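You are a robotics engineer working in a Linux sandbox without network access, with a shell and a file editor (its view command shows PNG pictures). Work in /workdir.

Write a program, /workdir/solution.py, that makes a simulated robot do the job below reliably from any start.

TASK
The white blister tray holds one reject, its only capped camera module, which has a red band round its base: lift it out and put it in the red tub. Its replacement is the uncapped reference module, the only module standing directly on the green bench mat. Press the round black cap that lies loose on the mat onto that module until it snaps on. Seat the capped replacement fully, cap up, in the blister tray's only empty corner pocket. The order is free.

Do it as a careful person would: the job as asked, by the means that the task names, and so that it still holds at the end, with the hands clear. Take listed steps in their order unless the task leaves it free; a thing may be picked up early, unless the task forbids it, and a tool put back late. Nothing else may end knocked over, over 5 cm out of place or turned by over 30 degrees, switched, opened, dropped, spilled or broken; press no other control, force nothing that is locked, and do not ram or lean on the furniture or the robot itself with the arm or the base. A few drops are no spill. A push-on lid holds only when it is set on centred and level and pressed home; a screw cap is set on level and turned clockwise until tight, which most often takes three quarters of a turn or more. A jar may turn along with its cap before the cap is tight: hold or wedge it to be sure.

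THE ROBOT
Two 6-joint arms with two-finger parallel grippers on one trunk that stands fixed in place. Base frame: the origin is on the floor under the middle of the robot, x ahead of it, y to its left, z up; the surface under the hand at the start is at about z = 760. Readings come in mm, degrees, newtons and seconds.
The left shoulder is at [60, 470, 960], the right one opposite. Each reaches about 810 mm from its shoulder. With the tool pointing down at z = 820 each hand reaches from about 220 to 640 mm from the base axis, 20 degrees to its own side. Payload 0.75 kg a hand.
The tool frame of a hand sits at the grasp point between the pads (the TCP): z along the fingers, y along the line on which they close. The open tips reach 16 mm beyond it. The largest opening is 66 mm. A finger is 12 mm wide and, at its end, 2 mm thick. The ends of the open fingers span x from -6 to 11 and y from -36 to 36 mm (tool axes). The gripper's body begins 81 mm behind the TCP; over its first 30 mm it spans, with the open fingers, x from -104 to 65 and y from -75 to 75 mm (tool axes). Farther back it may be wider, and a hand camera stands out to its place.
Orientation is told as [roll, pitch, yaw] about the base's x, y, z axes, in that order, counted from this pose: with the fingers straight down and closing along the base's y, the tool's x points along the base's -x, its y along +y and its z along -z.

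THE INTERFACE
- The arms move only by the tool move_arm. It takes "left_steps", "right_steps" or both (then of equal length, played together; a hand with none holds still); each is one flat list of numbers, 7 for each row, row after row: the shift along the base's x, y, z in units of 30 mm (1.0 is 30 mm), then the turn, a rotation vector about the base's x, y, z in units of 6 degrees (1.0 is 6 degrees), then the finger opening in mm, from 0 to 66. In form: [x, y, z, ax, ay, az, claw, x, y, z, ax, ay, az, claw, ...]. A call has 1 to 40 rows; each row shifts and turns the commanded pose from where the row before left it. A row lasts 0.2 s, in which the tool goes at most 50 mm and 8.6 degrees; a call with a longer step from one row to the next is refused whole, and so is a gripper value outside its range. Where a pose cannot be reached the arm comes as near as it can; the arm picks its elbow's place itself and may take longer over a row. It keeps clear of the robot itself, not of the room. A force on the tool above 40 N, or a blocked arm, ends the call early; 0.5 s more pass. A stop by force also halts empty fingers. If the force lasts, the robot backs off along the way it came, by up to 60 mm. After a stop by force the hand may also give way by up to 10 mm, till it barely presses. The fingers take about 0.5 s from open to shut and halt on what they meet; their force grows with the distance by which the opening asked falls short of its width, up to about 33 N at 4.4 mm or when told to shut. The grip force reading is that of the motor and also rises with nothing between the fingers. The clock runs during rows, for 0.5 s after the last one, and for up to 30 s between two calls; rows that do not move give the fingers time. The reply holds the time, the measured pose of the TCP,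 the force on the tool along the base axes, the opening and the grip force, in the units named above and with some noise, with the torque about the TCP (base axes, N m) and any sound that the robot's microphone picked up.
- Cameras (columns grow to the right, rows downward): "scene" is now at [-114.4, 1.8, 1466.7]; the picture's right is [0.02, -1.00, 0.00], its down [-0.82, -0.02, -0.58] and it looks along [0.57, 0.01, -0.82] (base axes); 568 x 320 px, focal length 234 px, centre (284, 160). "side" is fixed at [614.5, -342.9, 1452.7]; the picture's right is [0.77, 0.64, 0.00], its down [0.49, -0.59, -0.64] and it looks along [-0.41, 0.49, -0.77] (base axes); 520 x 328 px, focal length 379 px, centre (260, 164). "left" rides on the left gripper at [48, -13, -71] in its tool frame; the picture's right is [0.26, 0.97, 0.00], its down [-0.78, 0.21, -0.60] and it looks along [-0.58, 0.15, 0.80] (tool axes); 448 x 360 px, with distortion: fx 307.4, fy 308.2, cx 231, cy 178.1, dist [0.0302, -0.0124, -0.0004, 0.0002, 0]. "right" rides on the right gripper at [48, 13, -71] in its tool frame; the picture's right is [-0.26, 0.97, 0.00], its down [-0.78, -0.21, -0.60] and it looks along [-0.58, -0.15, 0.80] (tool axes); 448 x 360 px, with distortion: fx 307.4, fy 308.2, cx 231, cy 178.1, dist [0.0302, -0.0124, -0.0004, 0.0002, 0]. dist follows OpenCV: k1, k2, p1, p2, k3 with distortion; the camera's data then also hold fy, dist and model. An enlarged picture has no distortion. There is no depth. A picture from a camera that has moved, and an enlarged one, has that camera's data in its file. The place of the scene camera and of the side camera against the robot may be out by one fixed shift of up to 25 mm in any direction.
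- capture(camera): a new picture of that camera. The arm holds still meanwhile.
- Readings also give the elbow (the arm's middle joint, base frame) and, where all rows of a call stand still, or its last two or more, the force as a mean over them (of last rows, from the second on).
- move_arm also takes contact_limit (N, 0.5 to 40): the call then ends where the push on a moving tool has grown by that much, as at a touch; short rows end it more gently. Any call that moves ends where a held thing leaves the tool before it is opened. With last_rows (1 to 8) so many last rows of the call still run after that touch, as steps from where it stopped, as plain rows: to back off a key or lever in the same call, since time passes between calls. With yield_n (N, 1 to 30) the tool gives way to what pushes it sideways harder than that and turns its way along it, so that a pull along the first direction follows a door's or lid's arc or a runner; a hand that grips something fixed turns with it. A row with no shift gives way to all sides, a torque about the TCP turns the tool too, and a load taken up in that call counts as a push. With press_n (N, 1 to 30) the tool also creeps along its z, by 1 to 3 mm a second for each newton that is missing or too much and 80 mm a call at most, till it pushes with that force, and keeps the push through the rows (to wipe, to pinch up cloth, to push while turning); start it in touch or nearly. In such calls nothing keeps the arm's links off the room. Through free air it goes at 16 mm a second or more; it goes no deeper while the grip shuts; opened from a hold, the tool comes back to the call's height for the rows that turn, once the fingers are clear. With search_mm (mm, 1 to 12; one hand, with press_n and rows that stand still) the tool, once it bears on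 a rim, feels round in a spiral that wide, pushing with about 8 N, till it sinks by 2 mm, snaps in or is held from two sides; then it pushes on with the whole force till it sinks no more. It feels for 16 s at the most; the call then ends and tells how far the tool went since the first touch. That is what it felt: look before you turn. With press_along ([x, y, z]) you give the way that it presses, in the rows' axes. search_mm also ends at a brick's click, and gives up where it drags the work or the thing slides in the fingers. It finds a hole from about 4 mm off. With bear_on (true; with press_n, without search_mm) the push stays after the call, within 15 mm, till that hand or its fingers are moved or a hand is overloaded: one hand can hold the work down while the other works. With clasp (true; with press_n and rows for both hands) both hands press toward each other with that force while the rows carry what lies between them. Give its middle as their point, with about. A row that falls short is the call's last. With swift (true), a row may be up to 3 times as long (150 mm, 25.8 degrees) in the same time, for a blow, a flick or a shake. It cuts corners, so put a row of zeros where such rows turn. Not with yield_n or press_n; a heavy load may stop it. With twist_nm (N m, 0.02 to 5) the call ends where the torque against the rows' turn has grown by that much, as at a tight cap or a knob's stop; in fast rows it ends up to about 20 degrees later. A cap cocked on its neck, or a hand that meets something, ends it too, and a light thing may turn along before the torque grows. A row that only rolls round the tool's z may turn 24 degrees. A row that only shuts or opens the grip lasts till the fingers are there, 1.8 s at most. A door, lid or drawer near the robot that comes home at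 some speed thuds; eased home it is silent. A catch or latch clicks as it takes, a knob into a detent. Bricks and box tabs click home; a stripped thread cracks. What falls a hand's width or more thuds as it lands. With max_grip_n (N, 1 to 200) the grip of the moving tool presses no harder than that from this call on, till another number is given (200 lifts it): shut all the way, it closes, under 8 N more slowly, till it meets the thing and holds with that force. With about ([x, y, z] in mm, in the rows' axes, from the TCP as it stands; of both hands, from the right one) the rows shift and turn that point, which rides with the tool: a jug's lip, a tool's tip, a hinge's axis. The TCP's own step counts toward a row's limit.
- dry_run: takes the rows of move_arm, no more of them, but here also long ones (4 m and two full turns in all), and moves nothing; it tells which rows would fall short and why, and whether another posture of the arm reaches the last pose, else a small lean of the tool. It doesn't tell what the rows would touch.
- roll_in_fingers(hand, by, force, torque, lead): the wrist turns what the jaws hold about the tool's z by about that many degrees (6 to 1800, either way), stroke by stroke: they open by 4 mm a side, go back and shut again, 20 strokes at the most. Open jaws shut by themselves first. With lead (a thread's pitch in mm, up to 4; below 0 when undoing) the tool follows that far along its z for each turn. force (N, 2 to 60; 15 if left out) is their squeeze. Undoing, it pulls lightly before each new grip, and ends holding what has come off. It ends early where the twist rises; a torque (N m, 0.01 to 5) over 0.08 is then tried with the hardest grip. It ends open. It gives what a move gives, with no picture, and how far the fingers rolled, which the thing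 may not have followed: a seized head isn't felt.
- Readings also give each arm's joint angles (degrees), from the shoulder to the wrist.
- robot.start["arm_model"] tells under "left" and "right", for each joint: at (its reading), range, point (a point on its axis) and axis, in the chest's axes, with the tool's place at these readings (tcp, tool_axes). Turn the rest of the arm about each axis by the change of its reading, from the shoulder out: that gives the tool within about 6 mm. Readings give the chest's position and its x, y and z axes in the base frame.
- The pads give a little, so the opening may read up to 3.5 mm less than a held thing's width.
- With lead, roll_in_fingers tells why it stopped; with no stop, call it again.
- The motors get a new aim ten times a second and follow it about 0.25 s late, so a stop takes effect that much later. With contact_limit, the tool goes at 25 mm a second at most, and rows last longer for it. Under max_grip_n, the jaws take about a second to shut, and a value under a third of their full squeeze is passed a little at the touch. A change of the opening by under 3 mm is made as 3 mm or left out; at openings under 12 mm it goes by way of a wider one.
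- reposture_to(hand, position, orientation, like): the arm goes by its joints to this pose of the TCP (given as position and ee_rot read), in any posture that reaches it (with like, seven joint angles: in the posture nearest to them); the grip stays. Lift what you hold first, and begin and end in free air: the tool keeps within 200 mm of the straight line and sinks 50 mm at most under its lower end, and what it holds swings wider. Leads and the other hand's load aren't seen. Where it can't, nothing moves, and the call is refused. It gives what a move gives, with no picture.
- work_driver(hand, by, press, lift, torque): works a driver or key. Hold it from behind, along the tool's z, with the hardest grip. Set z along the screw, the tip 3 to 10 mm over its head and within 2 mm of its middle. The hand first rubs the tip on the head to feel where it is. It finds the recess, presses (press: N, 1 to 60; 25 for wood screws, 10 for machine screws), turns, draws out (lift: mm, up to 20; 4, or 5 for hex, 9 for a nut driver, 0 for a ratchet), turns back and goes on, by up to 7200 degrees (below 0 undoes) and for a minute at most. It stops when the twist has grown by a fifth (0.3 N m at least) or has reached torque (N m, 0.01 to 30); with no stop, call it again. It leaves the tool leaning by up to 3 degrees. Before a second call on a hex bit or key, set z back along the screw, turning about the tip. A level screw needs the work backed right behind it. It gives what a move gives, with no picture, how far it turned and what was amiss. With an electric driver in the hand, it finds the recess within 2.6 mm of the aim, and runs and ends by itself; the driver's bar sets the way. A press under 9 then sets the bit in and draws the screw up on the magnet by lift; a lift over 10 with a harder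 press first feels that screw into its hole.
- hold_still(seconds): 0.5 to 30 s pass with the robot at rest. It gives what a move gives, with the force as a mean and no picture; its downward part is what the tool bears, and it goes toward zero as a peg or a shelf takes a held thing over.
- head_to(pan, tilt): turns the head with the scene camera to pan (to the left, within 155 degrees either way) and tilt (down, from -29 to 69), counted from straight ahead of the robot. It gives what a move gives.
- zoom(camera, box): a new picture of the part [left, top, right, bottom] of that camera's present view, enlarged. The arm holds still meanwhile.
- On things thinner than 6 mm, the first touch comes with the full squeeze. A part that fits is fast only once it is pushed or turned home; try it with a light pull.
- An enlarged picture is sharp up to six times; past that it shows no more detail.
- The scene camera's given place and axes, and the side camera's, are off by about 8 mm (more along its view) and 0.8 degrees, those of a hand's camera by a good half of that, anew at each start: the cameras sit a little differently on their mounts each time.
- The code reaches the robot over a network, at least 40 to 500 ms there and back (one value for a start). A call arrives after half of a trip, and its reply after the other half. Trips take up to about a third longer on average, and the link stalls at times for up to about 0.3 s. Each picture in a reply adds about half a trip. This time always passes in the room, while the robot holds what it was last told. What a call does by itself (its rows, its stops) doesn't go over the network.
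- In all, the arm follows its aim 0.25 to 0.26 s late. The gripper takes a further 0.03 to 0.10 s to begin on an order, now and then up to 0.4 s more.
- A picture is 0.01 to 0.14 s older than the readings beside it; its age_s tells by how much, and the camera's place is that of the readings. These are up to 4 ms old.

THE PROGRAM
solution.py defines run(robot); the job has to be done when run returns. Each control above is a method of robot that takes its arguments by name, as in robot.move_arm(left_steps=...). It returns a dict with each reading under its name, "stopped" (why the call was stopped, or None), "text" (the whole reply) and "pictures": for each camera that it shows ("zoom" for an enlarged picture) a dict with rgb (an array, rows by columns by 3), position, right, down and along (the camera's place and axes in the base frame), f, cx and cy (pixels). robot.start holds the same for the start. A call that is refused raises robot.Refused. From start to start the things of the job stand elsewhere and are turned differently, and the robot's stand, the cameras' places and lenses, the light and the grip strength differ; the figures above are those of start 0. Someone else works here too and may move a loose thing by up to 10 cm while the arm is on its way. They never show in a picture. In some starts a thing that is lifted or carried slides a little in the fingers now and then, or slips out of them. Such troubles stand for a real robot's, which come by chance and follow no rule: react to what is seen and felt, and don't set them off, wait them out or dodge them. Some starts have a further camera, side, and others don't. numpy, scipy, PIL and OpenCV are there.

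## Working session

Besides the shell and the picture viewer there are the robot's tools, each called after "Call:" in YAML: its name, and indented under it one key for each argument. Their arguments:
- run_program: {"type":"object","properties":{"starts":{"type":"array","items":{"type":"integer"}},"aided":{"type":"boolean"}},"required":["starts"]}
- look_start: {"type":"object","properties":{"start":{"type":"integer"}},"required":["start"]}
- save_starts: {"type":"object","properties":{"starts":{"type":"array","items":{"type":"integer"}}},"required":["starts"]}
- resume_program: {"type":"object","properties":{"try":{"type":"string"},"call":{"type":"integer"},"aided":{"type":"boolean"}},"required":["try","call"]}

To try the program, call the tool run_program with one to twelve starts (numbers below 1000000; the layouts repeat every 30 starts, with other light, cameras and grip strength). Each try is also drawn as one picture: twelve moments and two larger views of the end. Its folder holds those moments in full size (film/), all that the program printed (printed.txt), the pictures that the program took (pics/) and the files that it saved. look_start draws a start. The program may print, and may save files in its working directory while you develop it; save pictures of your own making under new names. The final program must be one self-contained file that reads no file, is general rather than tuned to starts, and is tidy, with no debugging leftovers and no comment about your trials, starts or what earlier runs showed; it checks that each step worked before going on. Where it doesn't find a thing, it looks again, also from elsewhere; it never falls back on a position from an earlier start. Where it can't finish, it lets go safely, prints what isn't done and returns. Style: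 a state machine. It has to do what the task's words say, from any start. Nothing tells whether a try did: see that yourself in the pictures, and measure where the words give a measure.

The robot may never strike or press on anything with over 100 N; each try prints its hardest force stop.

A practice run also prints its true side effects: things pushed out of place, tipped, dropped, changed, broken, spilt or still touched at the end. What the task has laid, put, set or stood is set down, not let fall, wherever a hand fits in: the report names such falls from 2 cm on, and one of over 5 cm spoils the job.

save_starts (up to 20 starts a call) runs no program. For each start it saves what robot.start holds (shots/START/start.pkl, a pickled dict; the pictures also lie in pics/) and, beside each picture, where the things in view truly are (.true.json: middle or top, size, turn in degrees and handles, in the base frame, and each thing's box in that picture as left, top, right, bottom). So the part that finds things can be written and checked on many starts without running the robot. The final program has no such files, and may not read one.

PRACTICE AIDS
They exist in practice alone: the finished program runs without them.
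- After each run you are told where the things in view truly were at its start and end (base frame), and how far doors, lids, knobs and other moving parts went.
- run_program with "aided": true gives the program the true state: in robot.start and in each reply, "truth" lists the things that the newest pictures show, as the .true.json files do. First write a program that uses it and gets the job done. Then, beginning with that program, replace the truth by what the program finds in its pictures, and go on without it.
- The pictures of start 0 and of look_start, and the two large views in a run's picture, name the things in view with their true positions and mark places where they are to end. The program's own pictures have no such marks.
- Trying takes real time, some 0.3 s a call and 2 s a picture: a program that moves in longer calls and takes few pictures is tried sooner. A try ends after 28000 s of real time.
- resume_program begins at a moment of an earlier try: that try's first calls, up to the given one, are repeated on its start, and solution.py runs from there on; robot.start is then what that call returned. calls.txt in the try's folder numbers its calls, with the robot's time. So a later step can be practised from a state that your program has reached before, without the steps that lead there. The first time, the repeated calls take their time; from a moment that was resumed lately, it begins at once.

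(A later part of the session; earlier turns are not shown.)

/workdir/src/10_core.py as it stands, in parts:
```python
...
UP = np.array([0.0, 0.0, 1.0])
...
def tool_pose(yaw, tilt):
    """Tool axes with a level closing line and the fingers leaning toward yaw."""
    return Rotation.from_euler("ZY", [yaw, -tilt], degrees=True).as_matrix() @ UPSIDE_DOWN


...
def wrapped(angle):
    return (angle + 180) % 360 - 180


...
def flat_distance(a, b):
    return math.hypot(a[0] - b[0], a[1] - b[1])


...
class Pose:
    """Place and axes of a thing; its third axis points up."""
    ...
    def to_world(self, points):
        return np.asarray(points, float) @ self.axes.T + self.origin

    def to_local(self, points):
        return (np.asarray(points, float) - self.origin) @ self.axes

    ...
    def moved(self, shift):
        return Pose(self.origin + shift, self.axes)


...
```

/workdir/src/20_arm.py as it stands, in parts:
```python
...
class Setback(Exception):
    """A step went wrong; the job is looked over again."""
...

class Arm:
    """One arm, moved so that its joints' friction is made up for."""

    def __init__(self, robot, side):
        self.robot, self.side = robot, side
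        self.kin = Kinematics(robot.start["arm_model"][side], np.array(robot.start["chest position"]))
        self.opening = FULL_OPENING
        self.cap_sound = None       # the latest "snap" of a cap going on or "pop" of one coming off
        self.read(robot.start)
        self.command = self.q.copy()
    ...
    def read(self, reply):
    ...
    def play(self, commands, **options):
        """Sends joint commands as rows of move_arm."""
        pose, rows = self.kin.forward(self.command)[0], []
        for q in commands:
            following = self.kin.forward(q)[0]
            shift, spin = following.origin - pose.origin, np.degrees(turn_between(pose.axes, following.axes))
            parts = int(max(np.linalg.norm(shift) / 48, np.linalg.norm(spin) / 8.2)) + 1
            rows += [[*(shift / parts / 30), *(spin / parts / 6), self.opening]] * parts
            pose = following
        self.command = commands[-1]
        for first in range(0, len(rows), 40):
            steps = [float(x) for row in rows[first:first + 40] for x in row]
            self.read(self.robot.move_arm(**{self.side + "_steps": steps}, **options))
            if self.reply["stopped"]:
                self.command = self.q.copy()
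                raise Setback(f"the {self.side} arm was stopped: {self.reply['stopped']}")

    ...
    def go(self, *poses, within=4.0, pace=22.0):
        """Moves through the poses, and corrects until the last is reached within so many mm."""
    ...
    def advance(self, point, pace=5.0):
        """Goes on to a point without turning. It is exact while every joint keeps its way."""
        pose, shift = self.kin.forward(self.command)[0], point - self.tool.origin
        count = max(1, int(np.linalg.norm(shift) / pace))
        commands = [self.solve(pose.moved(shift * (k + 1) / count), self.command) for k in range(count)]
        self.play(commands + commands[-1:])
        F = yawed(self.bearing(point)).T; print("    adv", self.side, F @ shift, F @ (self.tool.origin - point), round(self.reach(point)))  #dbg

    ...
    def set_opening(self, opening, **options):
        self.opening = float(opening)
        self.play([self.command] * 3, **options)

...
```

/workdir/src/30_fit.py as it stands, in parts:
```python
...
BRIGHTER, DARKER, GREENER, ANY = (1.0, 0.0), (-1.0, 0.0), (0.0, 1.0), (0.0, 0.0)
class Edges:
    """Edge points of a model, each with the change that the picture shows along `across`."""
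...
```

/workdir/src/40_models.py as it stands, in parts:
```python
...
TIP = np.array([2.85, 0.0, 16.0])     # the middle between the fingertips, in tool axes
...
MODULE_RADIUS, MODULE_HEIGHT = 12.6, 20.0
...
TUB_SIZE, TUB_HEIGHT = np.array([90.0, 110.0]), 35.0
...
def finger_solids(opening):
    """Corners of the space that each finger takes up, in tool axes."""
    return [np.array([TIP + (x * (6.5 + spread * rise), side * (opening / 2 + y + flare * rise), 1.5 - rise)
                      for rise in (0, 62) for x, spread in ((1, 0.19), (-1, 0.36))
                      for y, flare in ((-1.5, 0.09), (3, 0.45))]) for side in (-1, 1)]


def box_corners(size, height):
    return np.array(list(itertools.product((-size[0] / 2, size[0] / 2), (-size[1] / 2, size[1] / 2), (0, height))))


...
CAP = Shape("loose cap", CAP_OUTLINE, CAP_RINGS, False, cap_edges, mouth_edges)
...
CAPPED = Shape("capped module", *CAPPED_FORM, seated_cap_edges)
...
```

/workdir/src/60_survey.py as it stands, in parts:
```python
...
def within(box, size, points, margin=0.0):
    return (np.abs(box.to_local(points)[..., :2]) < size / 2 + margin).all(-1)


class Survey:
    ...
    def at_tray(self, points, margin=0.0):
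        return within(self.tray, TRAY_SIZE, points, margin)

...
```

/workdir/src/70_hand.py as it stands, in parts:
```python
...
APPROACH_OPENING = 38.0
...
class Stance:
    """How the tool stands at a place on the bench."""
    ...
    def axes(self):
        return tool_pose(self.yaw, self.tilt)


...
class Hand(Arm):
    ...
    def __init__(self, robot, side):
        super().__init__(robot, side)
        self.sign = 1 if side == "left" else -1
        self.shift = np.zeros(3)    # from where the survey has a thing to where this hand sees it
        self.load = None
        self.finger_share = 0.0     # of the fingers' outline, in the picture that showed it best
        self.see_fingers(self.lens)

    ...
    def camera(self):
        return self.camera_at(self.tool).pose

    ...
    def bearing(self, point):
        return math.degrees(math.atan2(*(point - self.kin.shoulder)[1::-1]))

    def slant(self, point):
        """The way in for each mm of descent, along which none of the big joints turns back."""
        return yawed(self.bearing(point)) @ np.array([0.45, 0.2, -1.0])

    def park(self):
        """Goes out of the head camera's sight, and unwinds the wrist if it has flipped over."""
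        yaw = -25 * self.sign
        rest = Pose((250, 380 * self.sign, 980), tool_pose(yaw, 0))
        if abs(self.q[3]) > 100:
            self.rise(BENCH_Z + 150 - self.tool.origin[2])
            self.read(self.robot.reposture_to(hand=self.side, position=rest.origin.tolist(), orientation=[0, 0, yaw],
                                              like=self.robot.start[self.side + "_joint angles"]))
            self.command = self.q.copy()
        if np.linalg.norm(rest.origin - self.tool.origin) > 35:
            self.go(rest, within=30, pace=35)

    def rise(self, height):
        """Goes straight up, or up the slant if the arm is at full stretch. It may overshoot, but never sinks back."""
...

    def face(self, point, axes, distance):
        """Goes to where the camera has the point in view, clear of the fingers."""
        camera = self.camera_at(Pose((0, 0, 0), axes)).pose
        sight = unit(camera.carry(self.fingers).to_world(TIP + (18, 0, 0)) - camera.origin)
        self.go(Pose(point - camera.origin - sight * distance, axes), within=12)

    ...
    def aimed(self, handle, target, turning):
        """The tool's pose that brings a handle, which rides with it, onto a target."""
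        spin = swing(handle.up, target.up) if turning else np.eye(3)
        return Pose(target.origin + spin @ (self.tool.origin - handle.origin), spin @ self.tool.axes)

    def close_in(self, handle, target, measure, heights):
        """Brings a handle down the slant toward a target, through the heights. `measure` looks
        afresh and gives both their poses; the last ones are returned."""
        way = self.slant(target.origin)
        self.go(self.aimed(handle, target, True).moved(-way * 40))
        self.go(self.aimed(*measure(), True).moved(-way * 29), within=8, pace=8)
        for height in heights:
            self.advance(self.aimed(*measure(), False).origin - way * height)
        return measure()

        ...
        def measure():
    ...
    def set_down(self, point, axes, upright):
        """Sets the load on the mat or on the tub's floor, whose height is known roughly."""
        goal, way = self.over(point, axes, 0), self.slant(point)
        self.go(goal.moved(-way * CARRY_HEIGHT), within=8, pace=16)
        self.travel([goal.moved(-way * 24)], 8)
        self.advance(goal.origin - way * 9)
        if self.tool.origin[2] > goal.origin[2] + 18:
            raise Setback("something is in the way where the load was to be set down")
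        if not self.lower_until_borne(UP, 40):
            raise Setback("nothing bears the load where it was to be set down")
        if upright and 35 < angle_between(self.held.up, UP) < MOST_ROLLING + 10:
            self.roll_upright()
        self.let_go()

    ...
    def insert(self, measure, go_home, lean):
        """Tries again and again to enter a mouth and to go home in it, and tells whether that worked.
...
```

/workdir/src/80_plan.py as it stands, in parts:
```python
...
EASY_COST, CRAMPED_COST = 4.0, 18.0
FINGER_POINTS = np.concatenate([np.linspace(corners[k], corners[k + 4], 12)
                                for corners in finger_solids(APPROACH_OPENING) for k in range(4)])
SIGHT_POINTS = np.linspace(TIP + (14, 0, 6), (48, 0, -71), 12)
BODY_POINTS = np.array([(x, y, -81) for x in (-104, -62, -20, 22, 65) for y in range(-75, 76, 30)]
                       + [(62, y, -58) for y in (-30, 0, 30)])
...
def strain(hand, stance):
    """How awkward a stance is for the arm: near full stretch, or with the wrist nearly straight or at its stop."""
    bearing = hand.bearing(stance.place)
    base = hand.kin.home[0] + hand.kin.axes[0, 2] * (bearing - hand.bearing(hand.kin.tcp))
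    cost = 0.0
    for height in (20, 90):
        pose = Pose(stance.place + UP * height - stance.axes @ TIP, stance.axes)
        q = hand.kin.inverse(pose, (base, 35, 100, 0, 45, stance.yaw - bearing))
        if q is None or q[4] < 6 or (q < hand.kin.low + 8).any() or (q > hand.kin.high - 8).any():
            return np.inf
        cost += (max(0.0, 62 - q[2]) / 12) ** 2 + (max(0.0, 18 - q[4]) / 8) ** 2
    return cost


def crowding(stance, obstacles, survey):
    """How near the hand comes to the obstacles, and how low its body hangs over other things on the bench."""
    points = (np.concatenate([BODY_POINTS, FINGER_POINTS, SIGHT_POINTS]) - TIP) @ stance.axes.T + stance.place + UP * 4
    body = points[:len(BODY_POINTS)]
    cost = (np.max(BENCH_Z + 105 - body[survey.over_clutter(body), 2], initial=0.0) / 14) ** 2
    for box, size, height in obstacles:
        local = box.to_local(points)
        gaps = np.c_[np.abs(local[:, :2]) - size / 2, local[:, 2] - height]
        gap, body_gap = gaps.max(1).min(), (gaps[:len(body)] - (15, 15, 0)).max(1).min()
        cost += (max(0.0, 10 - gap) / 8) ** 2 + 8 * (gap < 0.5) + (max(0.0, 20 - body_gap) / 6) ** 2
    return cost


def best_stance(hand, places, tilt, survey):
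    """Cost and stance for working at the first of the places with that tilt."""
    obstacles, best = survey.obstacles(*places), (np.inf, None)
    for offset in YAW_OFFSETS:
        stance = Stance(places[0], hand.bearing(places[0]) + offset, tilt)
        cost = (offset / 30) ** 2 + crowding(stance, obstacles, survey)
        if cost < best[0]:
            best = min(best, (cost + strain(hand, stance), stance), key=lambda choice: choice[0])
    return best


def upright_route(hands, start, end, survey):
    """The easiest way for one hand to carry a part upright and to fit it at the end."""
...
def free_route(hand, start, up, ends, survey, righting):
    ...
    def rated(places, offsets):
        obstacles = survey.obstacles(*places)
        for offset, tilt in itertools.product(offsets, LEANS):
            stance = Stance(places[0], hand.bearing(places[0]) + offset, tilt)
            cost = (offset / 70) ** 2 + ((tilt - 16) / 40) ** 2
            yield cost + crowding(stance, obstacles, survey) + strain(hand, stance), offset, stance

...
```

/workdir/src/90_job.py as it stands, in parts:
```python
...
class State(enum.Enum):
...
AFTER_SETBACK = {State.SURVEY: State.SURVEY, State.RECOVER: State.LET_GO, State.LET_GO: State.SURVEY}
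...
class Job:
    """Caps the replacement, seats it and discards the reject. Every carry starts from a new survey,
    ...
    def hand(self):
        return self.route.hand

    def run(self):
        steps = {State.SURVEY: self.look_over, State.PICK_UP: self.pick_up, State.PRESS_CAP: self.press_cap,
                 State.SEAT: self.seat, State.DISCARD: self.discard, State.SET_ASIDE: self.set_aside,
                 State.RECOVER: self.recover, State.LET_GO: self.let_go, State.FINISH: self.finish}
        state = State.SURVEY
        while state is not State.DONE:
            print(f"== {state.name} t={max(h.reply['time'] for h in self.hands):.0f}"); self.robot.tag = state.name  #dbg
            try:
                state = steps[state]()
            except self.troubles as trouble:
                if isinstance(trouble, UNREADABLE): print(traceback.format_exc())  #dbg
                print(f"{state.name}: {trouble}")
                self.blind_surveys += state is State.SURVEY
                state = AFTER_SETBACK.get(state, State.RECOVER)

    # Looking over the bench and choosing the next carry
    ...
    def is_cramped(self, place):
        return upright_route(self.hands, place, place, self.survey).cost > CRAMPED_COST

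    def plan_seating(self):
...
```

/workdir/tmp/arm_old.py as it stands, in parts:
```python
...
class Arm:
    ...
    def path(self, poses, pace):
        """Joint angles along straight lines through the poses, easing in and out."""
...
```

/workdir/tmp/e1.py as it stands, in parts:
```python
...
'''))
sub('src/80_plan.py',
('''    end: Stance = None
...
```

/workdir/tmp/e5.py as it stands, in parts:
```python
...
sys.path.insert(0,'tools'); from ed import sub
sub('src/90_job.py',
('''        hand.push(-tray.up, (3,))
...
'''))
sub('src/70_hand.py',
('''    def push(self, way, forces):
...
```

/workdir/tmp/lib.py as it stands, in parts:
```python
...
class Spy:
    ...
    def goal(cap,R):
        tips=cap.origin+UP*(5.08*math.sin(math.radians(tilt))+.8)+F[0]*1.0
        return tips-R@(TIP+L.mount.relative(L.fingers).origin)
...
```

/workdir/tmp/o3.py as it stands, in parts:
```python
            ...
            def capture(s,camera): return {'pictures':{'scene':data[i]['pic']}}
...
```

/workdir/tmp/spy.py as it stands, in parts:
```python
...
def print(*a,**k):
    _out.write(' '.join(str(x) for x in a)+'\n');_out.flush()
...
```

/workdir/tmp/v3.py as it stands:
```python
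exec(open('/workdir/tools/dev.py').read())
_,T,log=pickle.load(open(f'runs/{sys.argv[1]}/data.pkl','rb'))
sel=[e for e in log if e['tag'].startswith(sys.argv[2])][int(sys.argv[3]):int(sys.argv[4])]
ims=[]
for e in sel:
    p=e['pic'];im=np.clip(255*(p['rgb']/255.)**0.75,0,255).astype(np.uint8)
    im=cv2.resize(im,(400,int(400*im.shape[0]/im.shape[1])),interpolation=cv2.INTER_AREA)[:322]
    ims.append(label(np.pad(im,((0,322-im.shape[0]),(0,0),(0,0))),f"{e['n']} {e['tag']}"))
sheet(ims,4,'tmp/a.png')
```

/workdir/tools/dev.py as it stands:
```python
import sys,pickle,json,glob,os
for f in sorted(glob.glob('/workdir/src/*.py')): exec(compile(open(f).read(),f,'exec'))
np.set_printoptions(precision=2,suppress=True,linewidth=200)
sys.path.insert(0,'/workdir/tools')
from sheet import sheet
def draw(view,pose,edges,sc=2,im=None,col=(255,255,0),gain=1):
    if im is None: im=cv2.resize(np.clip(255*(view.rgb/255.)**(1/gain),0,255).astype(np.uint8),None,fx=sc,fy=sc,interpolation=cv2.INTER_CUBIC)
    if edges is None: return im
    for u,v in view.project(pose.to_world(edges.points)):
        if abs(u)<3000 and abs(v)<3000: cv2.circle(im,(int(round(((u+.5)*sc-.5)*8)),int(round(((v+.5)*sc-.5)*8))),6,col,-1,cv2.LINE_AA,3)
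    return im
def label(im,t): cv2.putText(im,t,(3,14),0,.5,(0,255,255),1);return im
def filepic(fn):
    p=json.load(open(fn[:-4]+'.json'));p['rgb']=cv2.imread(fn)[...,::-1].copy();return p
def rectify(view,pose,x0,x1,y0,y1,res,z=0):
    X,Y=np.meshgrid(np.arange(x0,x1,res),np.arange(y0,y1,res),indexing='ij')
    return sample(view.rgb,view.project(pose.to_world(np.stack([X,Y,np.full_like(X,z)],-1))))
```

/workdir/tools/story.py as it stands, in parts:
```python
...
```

View /workdir/tmp/a.png

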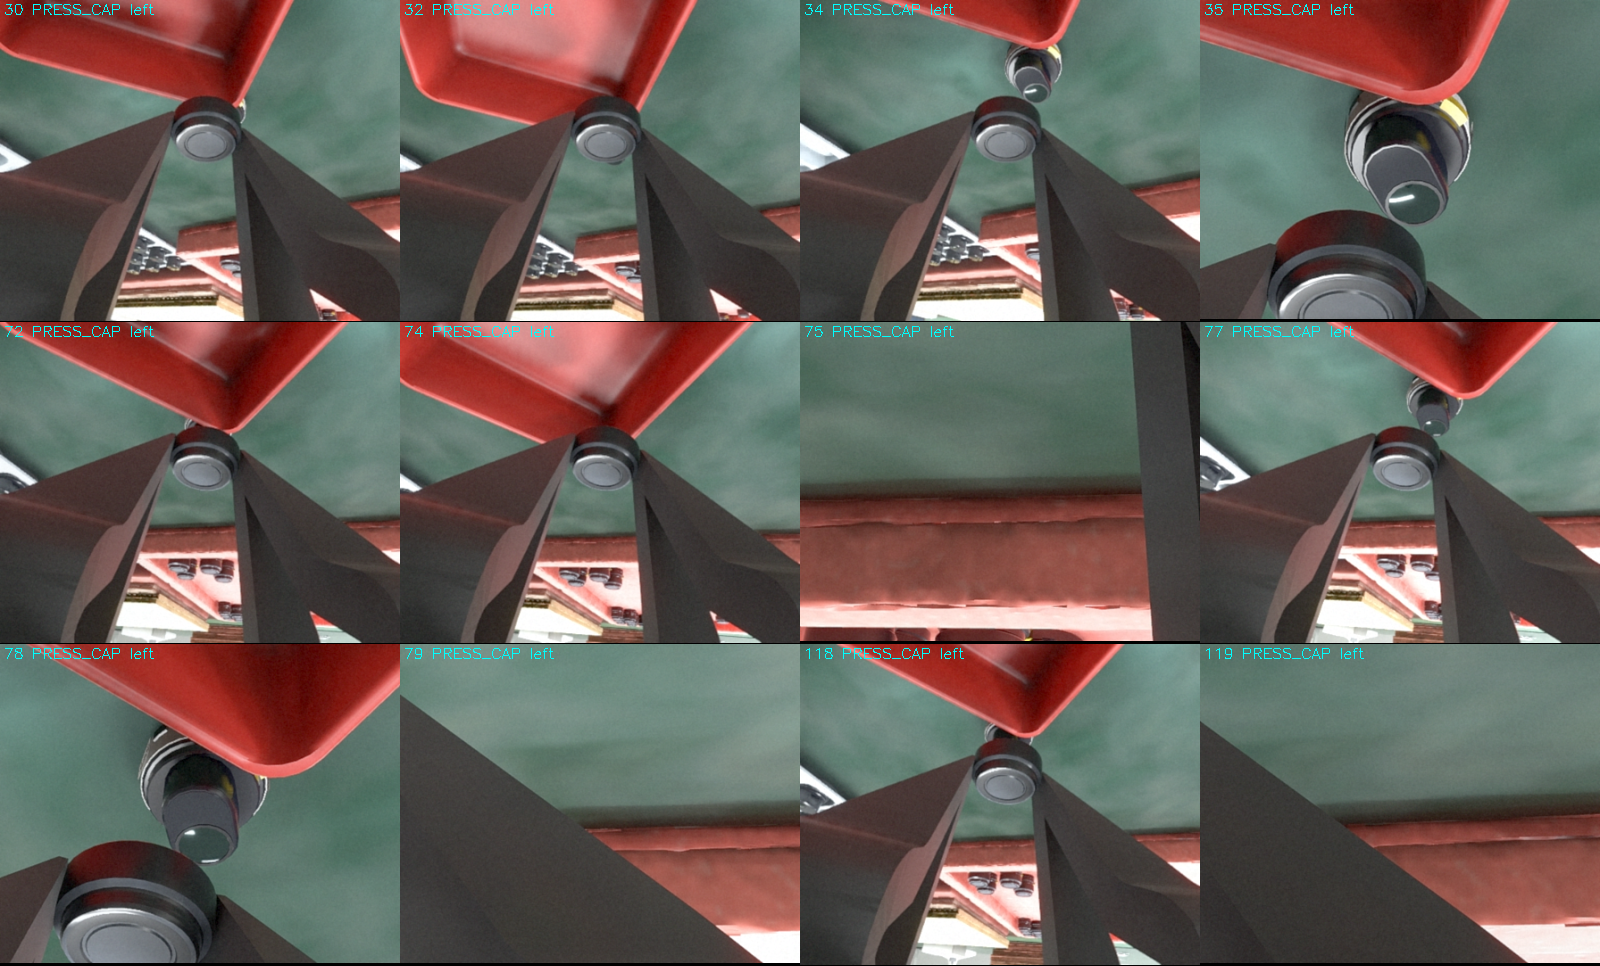

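```bash
cd /workdir; python3 - <<'E'
import sys;sys.path.insert(0,'tools');from ed import sub
sub('src/20_arm.py',
('''class Arm:
''','''class Stopped(Setback):
    """The robot ended a move early, as when a part slips out of the fingers."""


class Arm:
'''),
('raise Setback(f"the {self.side} arm was stopped','raise Stopped(f"the {self.side} arm was stopped'))
sub('src/70_hand.py',
('''        self.load = None
        self.finger_share''','''        self.load = None
        self.failed = []            # stances in which a step has gone wrong
        self.finger_share'''),
('''    def park(self):''','''    def failed_at(self, place):
        return [stance for stance in self.failed if flat_distance(stance.place, place) < 25]

    def park(self):'''))
sub('src/80_plan.py',
('''SIGHT_POINTS = np.linspace(TIP + (14, 0, 6), (48, 0, -71), 12)
''','''EYE = np.array([48.0, 0.0, -71.0])
SIGHT_POINTS = np.linspace(TIP + (14, 0, 6), EYE, 12)
'''),
('''    """How awkward a stance is for the arm: near full stretch, or with the wrist nearly straight or at its stop."""
''','''    """How awkward a stance is for the arm: near full stretch, with the wrist nearly straight or at its stop,
    or like one that has failed."""
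'''),
('''    cost = 0.0
    for height in (20, 90):''','''    cost = sum(4 * math.exp(-((stance.yaw - failed.yaw) / 28) ** 2 - ((stance.tilt - failed.tilt) / 24) ** 2)
               for failed in hand.failed_at(stance.place))
    for height in (20, 90):'''),
('''def crowding(stance, obstacles, survey):
    """How near the hand comes to the obstacles, and how low its body hangs over other things on the bench."""
''','''def hidden_share(stance, obstacles, survey):
    """How much of the lowest ring by which a part is known the obstacles hide from the hand's camera."""
    thing = next((thing for thing in survey.things if flat_distance(thing.foot, stance.place) < 18), None)
    if thing is None:
        return 0.0
    ring = stance.place + Edges.ring(MODULE_RADIUS + 4, {CAP: 7, CAPPED: 19}.get(thing.shape, 1), ANY, 12).points
    rays = np.linspace(ring, stance.place + UP * 12 + stance.axes @ (EYE - TIP), 48)[:24]
    hidden = np.zeros(rays.shape[:2], bool)
    for box, size, height in obstacles:
        hidden |= within(box, size, rays, 0.5) & (rays[..., 2] < box.origin[2] + height)
    return hidden.any(0).mean()


def crowding(stance, obstacles, survey):
    """How near the hand comes to the obstacles, how much they are in its sight, and how low its body
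    hangs over other things on the bench."""
'''),
('''(max(0.0, 20 - body_gap) / 6) ** 2
    return cost
''','''(max(0.0, 20 - body_gap) / 6) ** 2
    return cost + 30 * hidden_share(stance, obstacles, survey)
'''))
sub('src/90_job.py',
('''                self.blind_surveys += state is State.SURVEY
                state = AFTER_SETBACK.get(state, State.RECOVER)
''','''                self.note_setback(state, trouble)
                state = AFTER_SETBACK.get(state, State.RECOVER)

    def note_setback(self, state, trouble):
        """Makes the next attempt look from elsewhere, or come from another side."""
        if state is State.SURVEY:
            self.blind_surveys += 1
        elif state not in AFTER_SETBACK and not isinstance(trouble, Stopped):
            self.hand.failed.append(self.route.start if state is State.PICK_UP else self.route.end)
'''),
('''        return upright_route(self.hands, place, place, self.survey).cost > CRAMPED_COST
''','''        failures = sum(len(hand.failed_at(place)) for hand in self.hands)
        return failures > 1 or upright_route(self.hands, place, place, self.survey).cost > CRAMPED_COST
'''))
E
grep -n "def to_local" -A4 src/10_core.py; grep -n "== SURVEY" runs/048_start173/log.txt | head -3; sed -n 42,52p runs/048_start173/calls.txt | tr '\n' ';'
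cat > tmp/expV.py <<'E'
_Job=Job.__init__
def _init(self,robot):
    print(list(robot.start))
    st=dict(robot.start);pics={}
    for s in('left','right'): pics[s]=robot.capture(camera=s)['pictures'][s]
    st['pictures']=pics;robot.start=st
    _Job(self,robot)
Job.__init__=_init
E
python3 tools/build.py tmp/expV.py tmp/spy.py
```

```text
101:    def to_local(self, points):
102-        return (np.asarray(points, float) - self.origin) @ self.axes
103-
104-    def carry(self, local):
105-        """The pose in the world of one that is given in this frame."""
3:== SURVEY t=0
40:== SURVEY t=70
78:== SURVEY t=138
42 63.0 s move_arm;43 64.7 s move_arm;44 67.2 s move_arm;45 69.8 s move_arm;46 73.7 s move_arm;47 75.1 s head_to;48 75.5 s capture;49 76.3 s zoom;50 77.3 s zoom;51 78.3 s zoom;52 78.9 s zoom;
```

Call:
resume_program:
  try: "048_start173"
  call: 46
  aided: true

```text
start 173: the program ran to its end; ended at 395 s after 217 calls; force stops 0; side effects: none; picture: runs/049_start173/film.png
truly, at the start (base frame, mm): red-banded reject module middle [432.0, -153.0, 771.0], turned -90.0 degrees; reject tub middle [372.0, 29.0, 777.0], turned -136.0 degrees; reference module middle [472.0, 80.0, 770.0], turned -91.0 degrees; fourth end pocket top [432.0, -86.0, 761.0], turned 90.0 degrees; round cap middle [470.0, 130.0, 766.0], turned -90.0 degrees; round cap middle [432.0, -153.0, 778.0], turned -90.0 degrees; camera module middle [432.0, -220.0, 771.0], turned 90.0 degrees; camera module middle [431.0, -254.0, 771.0], turned 89.0 degrees; camera module middle [466.0, -221.0, 771.0], turned 88.0 degrees; camera module middle [500.0, -154.0, 771.0], turned 88.0 degrees; camera module middle [466.0, -254.0, 771.0], turned 85.0 degrees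; camera module middle [500.0, -120.0, 771.0], turned 90.0 degrees; camera module middle [499.0, -187.0, 771.0], turned 98.0 degrees; camera module middle [499.0, -86.0, 771.0], turned 91.0 degrees; camera module middle [500.0, -221.0, 771.0], turned 93.0 degrees; camera module middle [500.0, -255.0, 771.0], turned 97.0 degrees
truly, at the end (base frame, mm): red-banded reject module middle [379.0, 102.0, 774.0], turned -90.0 degrees; reject tub middle [377.0, 102.0, 777.0], turned -136.0 degrees; reference module middle [435.0, -82.0, 771.0], turned -115.0 degrees; fourth end pocket top [434.0, -84.0, 761.0], turned 90.0 degrees; camera module middle [432.0, -252.0, 771.0], turned 88.0 degrees; camera module middle [432.0, -218.0, 771.0], turned 90.0 degrees; camera module middle [466.0, -252.0, 771.0], turned 85.0 degrees; camera module middle [467.0, -219.0, 771.0], turned 87.0 degrees; camera module middle [500.0, -253.0, 771.0], turned 96.0 degrees; round cap middle [379.0, 102.0, 781.0], turned -90.0 degrees; camera module middle [500.0, -219.0, 771.0], turned 93.0 degrees; camera module middle [534.0, -253.0, 771.0], turned 85.0 degrees; camera module middle [500.0, -185.0, 771.0], turned 98.0 degrees; camera module middle [534.0, -219.0, 771.0], turned 89.0 degrees; camera module middle [501.0, -152.0, 771.0], turned 88.0 degrees; camera module middle [567.0, -253.0, 771.0], turned 90.0 degrees
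```

```bash
cd /workdir; d=$(ls -d runs/049*); python3 tools/story.py 049 | cut -c1-250; grep "^route\|^\[" $d/log.txt | cut -c1-400; tail -3 $d/log.txt | cut -c1-200
```

```text
-- 049_start173 6
 l7.7 SET_ASIDE <PICK_UP: the fingers do not get round the uncapped module>
 l6.5 PRESS_CAP snap
 l2.8 SET_ASIDE
 r0.0 SEAT
 r2.4 DISCARD
 The job is done.
['stopped', 'text', 'time', 'left_position', 'left_ee_rot', 'left_force', 'left_moment', 'left_width', 'left_gripper_force', 'left_joint angles', 'left_elbow', 'right_position', 'right_ee_rot', 'right_force', 'right_moment', 'right_width', 'right_gripper_force', 'right_joint angles', 'right_elbow', "left joints allow a turn about the tool's z of", 'chest position', 'chest axes', 'head pan, tilt', 
route left 7.7 SET_ASIDE [(569, 60, -2), (472, 0, -2)] 0
route left 6.5 PRESS_CAP [(587, 0, 12), (569, 0, 12)] 0
route left 2.8 SET_ASIDE [(567, 0, 6), (590, 0, 14)] 8
route right 0.0 SEAT [(531, 0, 20), (531, 0, 20)] 0
route right 2.4 DISCARD [(488, 15, 28), (651, -15, 28)] 0
== FINISH t=390
The job is done.
calls 217 pics 102 cpu 36
```

```bash
cd /workdir; sed -n 4,32p runs/049_start173/log.txt | cut -c1-170; python3 tmp/v3.py 049_start173 PICK_UP 0 8
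```

```text
== SURVEY t=74
  tub [ 382.54  100.91  759.98] 0.92 [0.12, 0.9, 0.4]
  identify loose cap [(array([ 525.00,  113.00]), 0.79), (array([ 475.50,   77.00]), 0.42)]
  identify uncapped module [(array([ 475.50,   77.00]), 0.68)]
survey [ 548.37 -172.77  771.00] [ 382.54  100.91  759.98] loose cap[ 524  113] uncapped module[ 470   76]
  greys [0.5, 0.17, 0.15]
  seated? (0, 3) 0.77 [-1.87  0.17 23.05]
route left 7.7 SET_ASIDE [(569, 60, -2), (472, 0, -2)] 0
TRUE ref[ 472   80  770]/0 red[ 432 -153  771]/0 rej[ 383  104  777]/0
== PICK_UP t=74
  cand uncapped module [ 473.46   79.03  768.00] [ 472.31   80.98  764.89] [ 0.02  0.00  1.00] 0.84
  take [-20.91 -14.47  40.64] [ 0.02  0.01  1.00] (3, 0.67)
  take [-14.17  -9.72  32.53] [ 0.02  0.00  1.00] (3, 0.73)
    adv left [  5.94   1.78 -13.13] [ 2.44 -0.28  3.33] 558
  take [-8.71 -3.02 23.00] [ 0.02  0.00  1.00] (3, 0.81)
    adv left [  2.29   2.88 -13.33] [  4.90   1.31  13.23] 563
  take [-1.46  1.98 23.08] [ 0.02  0.00  1.00] (3, 0.8)
    adv left [ -0.57   1.16 -23.17] [ -2.77   2.55 -11.63] 567
  take [  0.72  -4.30 -10.45] [ 0.02 -0.00  1.00] (3, 0.85)
PICK_UP: the fingers do not get round the uncapped module
== RECOVER t=108
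== LET_GO t=108
    rise 58 -4 49
== SURVEY t=113
  tub [ 376.52   98.28  759.99] 0.92 [0.15, 0.88, 0.43]
  identify loose cap [(array([ 523.50,  113.00]), 0.8), (array([ 474.00,   77.00]), 0.47)]
  identify uncapped module [(array([ 474.00,   77.00]), 0.63)]
  darkened [ 0.00  0.00  0.00  0.00]
survey [ 548.32 -172.74  771.00] [ 376.52   98.28  759.99] loose cap[ 525  113] uncapped module[ 470   76]
```

View /workdir/tmp/a.png

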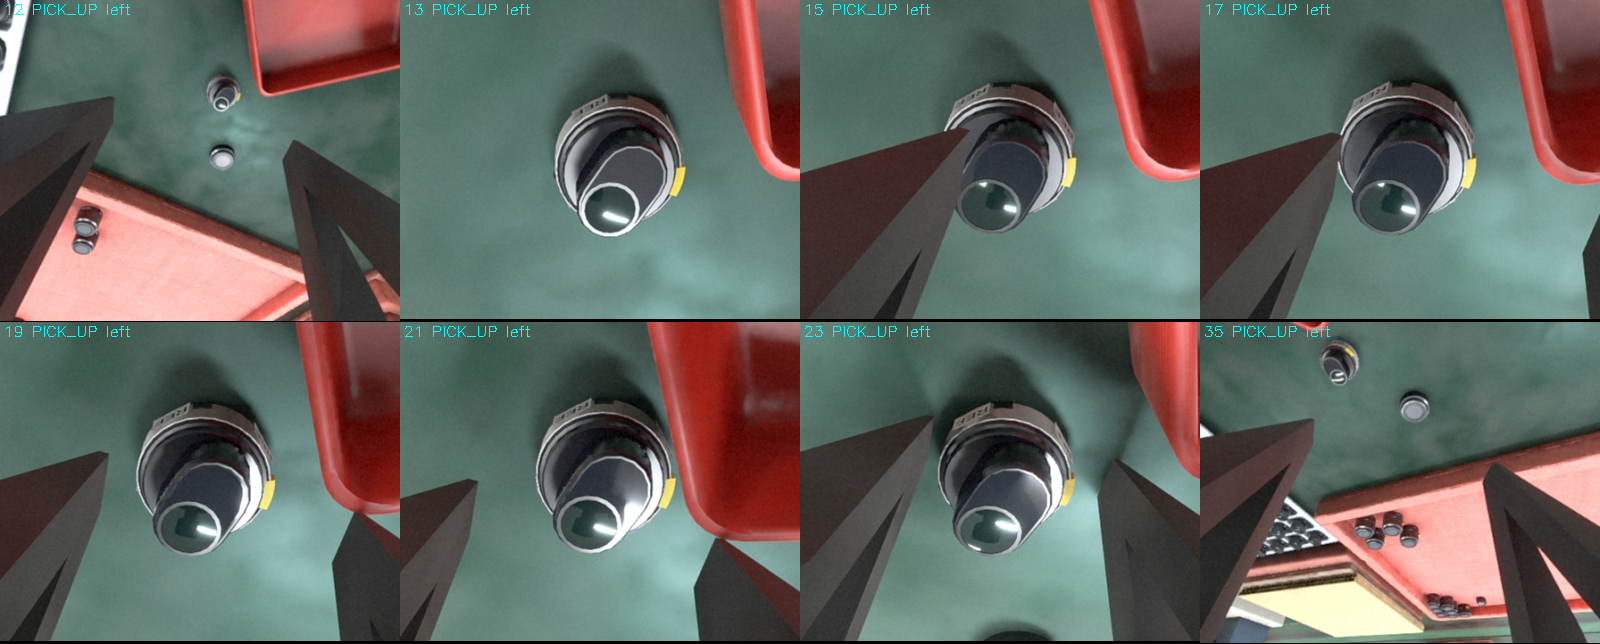

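```bash
cd /workdir; python3 - <<'E'
import glob,re,numpy as np
rows=[]
for f in sorted(glob.glob('runs/0[234]*/log.txt')):
    if f[5:8] not in('029','030','033','034','035','036','048'): continue
    L=open(f).read().split('\n');st=''
    for i,l in enumerate(L):
        if l.startswith('== '): st=l.split()[1]
        if l.startswith('    adv'):
            a,b=[np.array(x.split(),float) for x in re.findall(r'\[(.*?)\]',l)]
            if a[2]<0: rows.append((b[2],a[2],st,f[5:-8],i))
z=np.array([r[0] for r in rows]);print(len(z),np.percentile(z,[0.1,1,50,99,99.9]))
for r in sorted(rows,reverse=True)[:22]: print(r)
E
```

```text
1626 [-6.155  -3.9575 -0.105   2.79    4.575 ]
(np.float64(16.9), np.float64(-11.7), 'PICK_UP', '033_start134', 292)
(np.float64(5.15), np.float64(-9.25), 'PRESS_CAP', '033_start127', 42)
(np.float64(4.23), np.float64(-9.33), 'PRESS_CAP', '035_start155', 33)
(np.float64(4.11), np.float64(-8.71), 'PRESS_CAP', '034_start122', 32)
(np.float64(4.03), np.float64(-4.83), 'SEAT', '035_start158', 66)
(np.float64(3.99), np.float64(-8.69), 'PRESS_CAP', '029_start31', 32)
(np.float64(3.9), np.float64(-10.3), 'PRESS_CAP', '035_start156', 34)
(np.float64(3.88), np.float64(-9.38), 'PRESS_CAP', '033_start122', 32)
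(np.float64(3.77), np.float64(-9.17), 'PRESS_CAP', '033_start122', 42)
(np.float64(3.71), np.float64(-8.31), 'PRESS_CAP', '033_start122', 62)
(np.float64(3.38), np.float64(-9.18), 'PRESS_CAP', '033_start122', 72)
(np.float64(3.21), np.float64(-8.11), 'PRESS_CAP', '033_start122', 52)
(np.float64(3.18), np.float64(-9.68), 'PICK_UP', '033_start122', 488)
(np.float64(3.1), np.float64(-9.2), 'PRESS_CAP', '033_start122', 82)
(np.float64(3.05), np.float64(-8.95), 'PRESS_CAP', '030_start30', 32)
(np.float64(2.9), np.float64(-8.4), 'PRESS_CAP', '033_start122', 92)
(np.float64(2.8), np.float64(-8.8), 'SEAT', '036_start161', 68)
(np.float64(2.76), np.float64(-8.16), 'SEAT', '036_start160', 79)
(np.float64(2.73), np.float64(-9.53), 'PRESS_CAP', '030_start49', 32)
(np.float64(2.71), np.float64(-8.71), 'PRESS_CAP', '033_start130', 32)
(np.float64(2.63), np.float64(-9.63), 'PRESS_CAP', '033_start130', 42)
(np.float64(2.49), np.float64(-10.69), 'PICK_UP', '048_start173', 19)
```

```bash
cd /workdir; python3 - <<'E'
import sys;sys.path.insert(0,'tools');from ed import sub
sub('src/70_hand.py',
('''            self.advance(self.aimed(*measure(), False).origin - way * height)
''','''            self.descend(self.aimed(*measure(), False).origin - way * height)
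'''),
('''    def face(self, point, axes, distance):''','''    def descend(self, point):
        """Goes on down to a point in free air."""
        self.advance(point)
        if self.tool.origin[2] > point[2] + 8:
            raise Setback(f"something is in the {self.side} hand's way")

    def face(self, point, axes, distance):'''),
('''        self.advance(goal.origin - way * 9)
        if self.tool.origin[2] > goal.origin[2] + 18:
            raise Setback("something is in the way where the load was to be set down")
''','''        self.descend(goal.origin - way * 9)
'''))
sub('src/80_plan.py',
('''EYE = np.array''','''FINGERTIP_POINTS = np.concatenate([corners[:4] for corners in finger_solids(APPROACH_OPENING)])
EYE = np.array'''),
('''def crowding(stance, obstacles, survey):
    """How near the hand comes to the obstacles, how much they are in its sight, and how low its body
    hangs over other things on the bench."""
    points = (np.concatenate([BODY_POINTS, FINGER_POINTS, SIGHT_POINTS]) - TIP) @ stance.axes.T + stance.place + UP * 4
    body = points[:len(BODY_POINTS)]
''','''def crowding(hand, stance, obstacles, survey):
    """How near the hand comes to the obstacles on its way in, how much they are in its sight, and how low
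    its body hangs over other things on the bench."""
    tool = Pose(stance.place + UP * 4 - stance.axes @ TIP, stance.axes)
    way_in = [tool.to_world(FINGERTIP_POINTS) - hand.slant(stance.place) * height for height in range(8, 41, 8)]
    points = np.concatenate([tool.to_world(np.concatenate([BODY_POINTS, FINGER_POINTS, SIGHT_POINTS])), *way_in])
    body = points[:len(BODY_POINTS)]
'''),
("(offset / 30) ** 2 + crowding(stance,","(offset / 30) ** 2 + crowding(hand, stance,"),
("yield cost + crowding(stance,","yield cost + crowding(hand, stance,"))
E
cat > tmp/expW.py <<'E'
import os
_rng=np.random.default_rng(int.from_bytes(os.urandom(4),'little'))
_done=[False];_when=_rng.choice(['module','module','cap','seat'])
def _gap(box,p): return np.linalg.norm(np.maximum(np.abs(box.to_local(p)[:2])-TUB_SIZE/2,0))
def _drag(self):
    sv=self.survey;tub=sv.tub
    target=self.module.foot if _when=='module' else self.thing.foot
    parts=[t.foot for t in sv.things]
    for k in range(6000):
        d=np.r_[_rng.uniform(-130,130,2),0]
        if np.linalg.norm(d)>(100 if k<3000 else 140): continue
        new=tub.moved(d)
        if not 25<_gap(new,target)<36: continue
        if min(_gap(tub.moved(d*s),p) for s in np.linspace(0,1,12) for p in parts)<25: continue
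        if sv.at_tray(new.to_world(box_corners(TUB_SIZE,0)),12).any() or new.to_world(box_corners(TUB_SIZE,0))[:,0].max()>550: continue
        break
    else: print('DRAG: no place');return
    best=[]
    for h in self.hands:
        for axis,side,flip,tilt in itertools.product((0,1),(-1,1),(0,180),(0,12)):
            out=tub.axes[:,axis]*side;w=tub.origin+out*TUB_SIZE[axis]/2
            yaw=math.degrees(math.atan2(out[1],out[0]))+90+flip;off=wrapped(yaw-h.bearing(w));yaw=h.bearing(w)+off
            if abs(off)>95 or min(flat_distance(w+d*s,p) for p in parts for s in(0,1))<55: continue
            best.append((strain(h,Stance(w+d,yaw,tilt))+strain(h,Stance(w,yaw,tilt))+(off/60)**2,h,w,yaw,tilt))
    if not best: print('DRAG: no grip');return
    _,h,w,yaw,tilt=min(best,key=lambda b:b[0]);ax=tool_pose(yaw,tilt)
    P=lambda p,z:Pose(p+UP*z-ax@TIP,ax)
    h.opening=36.;h.go(P(w,110),within=12);h.go(P(w,60));h.go(P(w,24),within=7)
    h.set_opening(5);h.go(h.tool.moved(d),within=6,pace=8);h.set_opening(24);h.rise(80);h.park()
    self.robot.capture(camera='scene');T=self.robot.T
    print('DRAG:',_when,d.round(),'tub',T['reject tub'],'gap',round(_gap(Pose(T['reject tub'],tub.axes),target)))
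_pu=Job.pick_up
def _pick(self):
    if not _done[0] and (_when!='seat' or self.snapped):
        _done[0]=True;_drag(self)
    return _pu(self)
Job.pick_up=_pick
MOST_SURVEYS=12
E
cat > tools/tubs.py <<'E'
import sys,glob,re
for f in sorted(glob.glob('/workdir/runs/'+sys.argv[1]+'*/log.txt')):
    s=open(f).read();p=[tuple(map(int,m)) for m in re.findall(r'rej\[\s*(-?\d+)\s+(-?\d+)\s+(-?\d+)\]',s)]
    print(f.split('/')[-2],[b for a,b in zip([None]+p,p) if a!=b])
E
python3 tools/build.py tmp/expW.py tmp/spy.py
```

```text
(no output)
```

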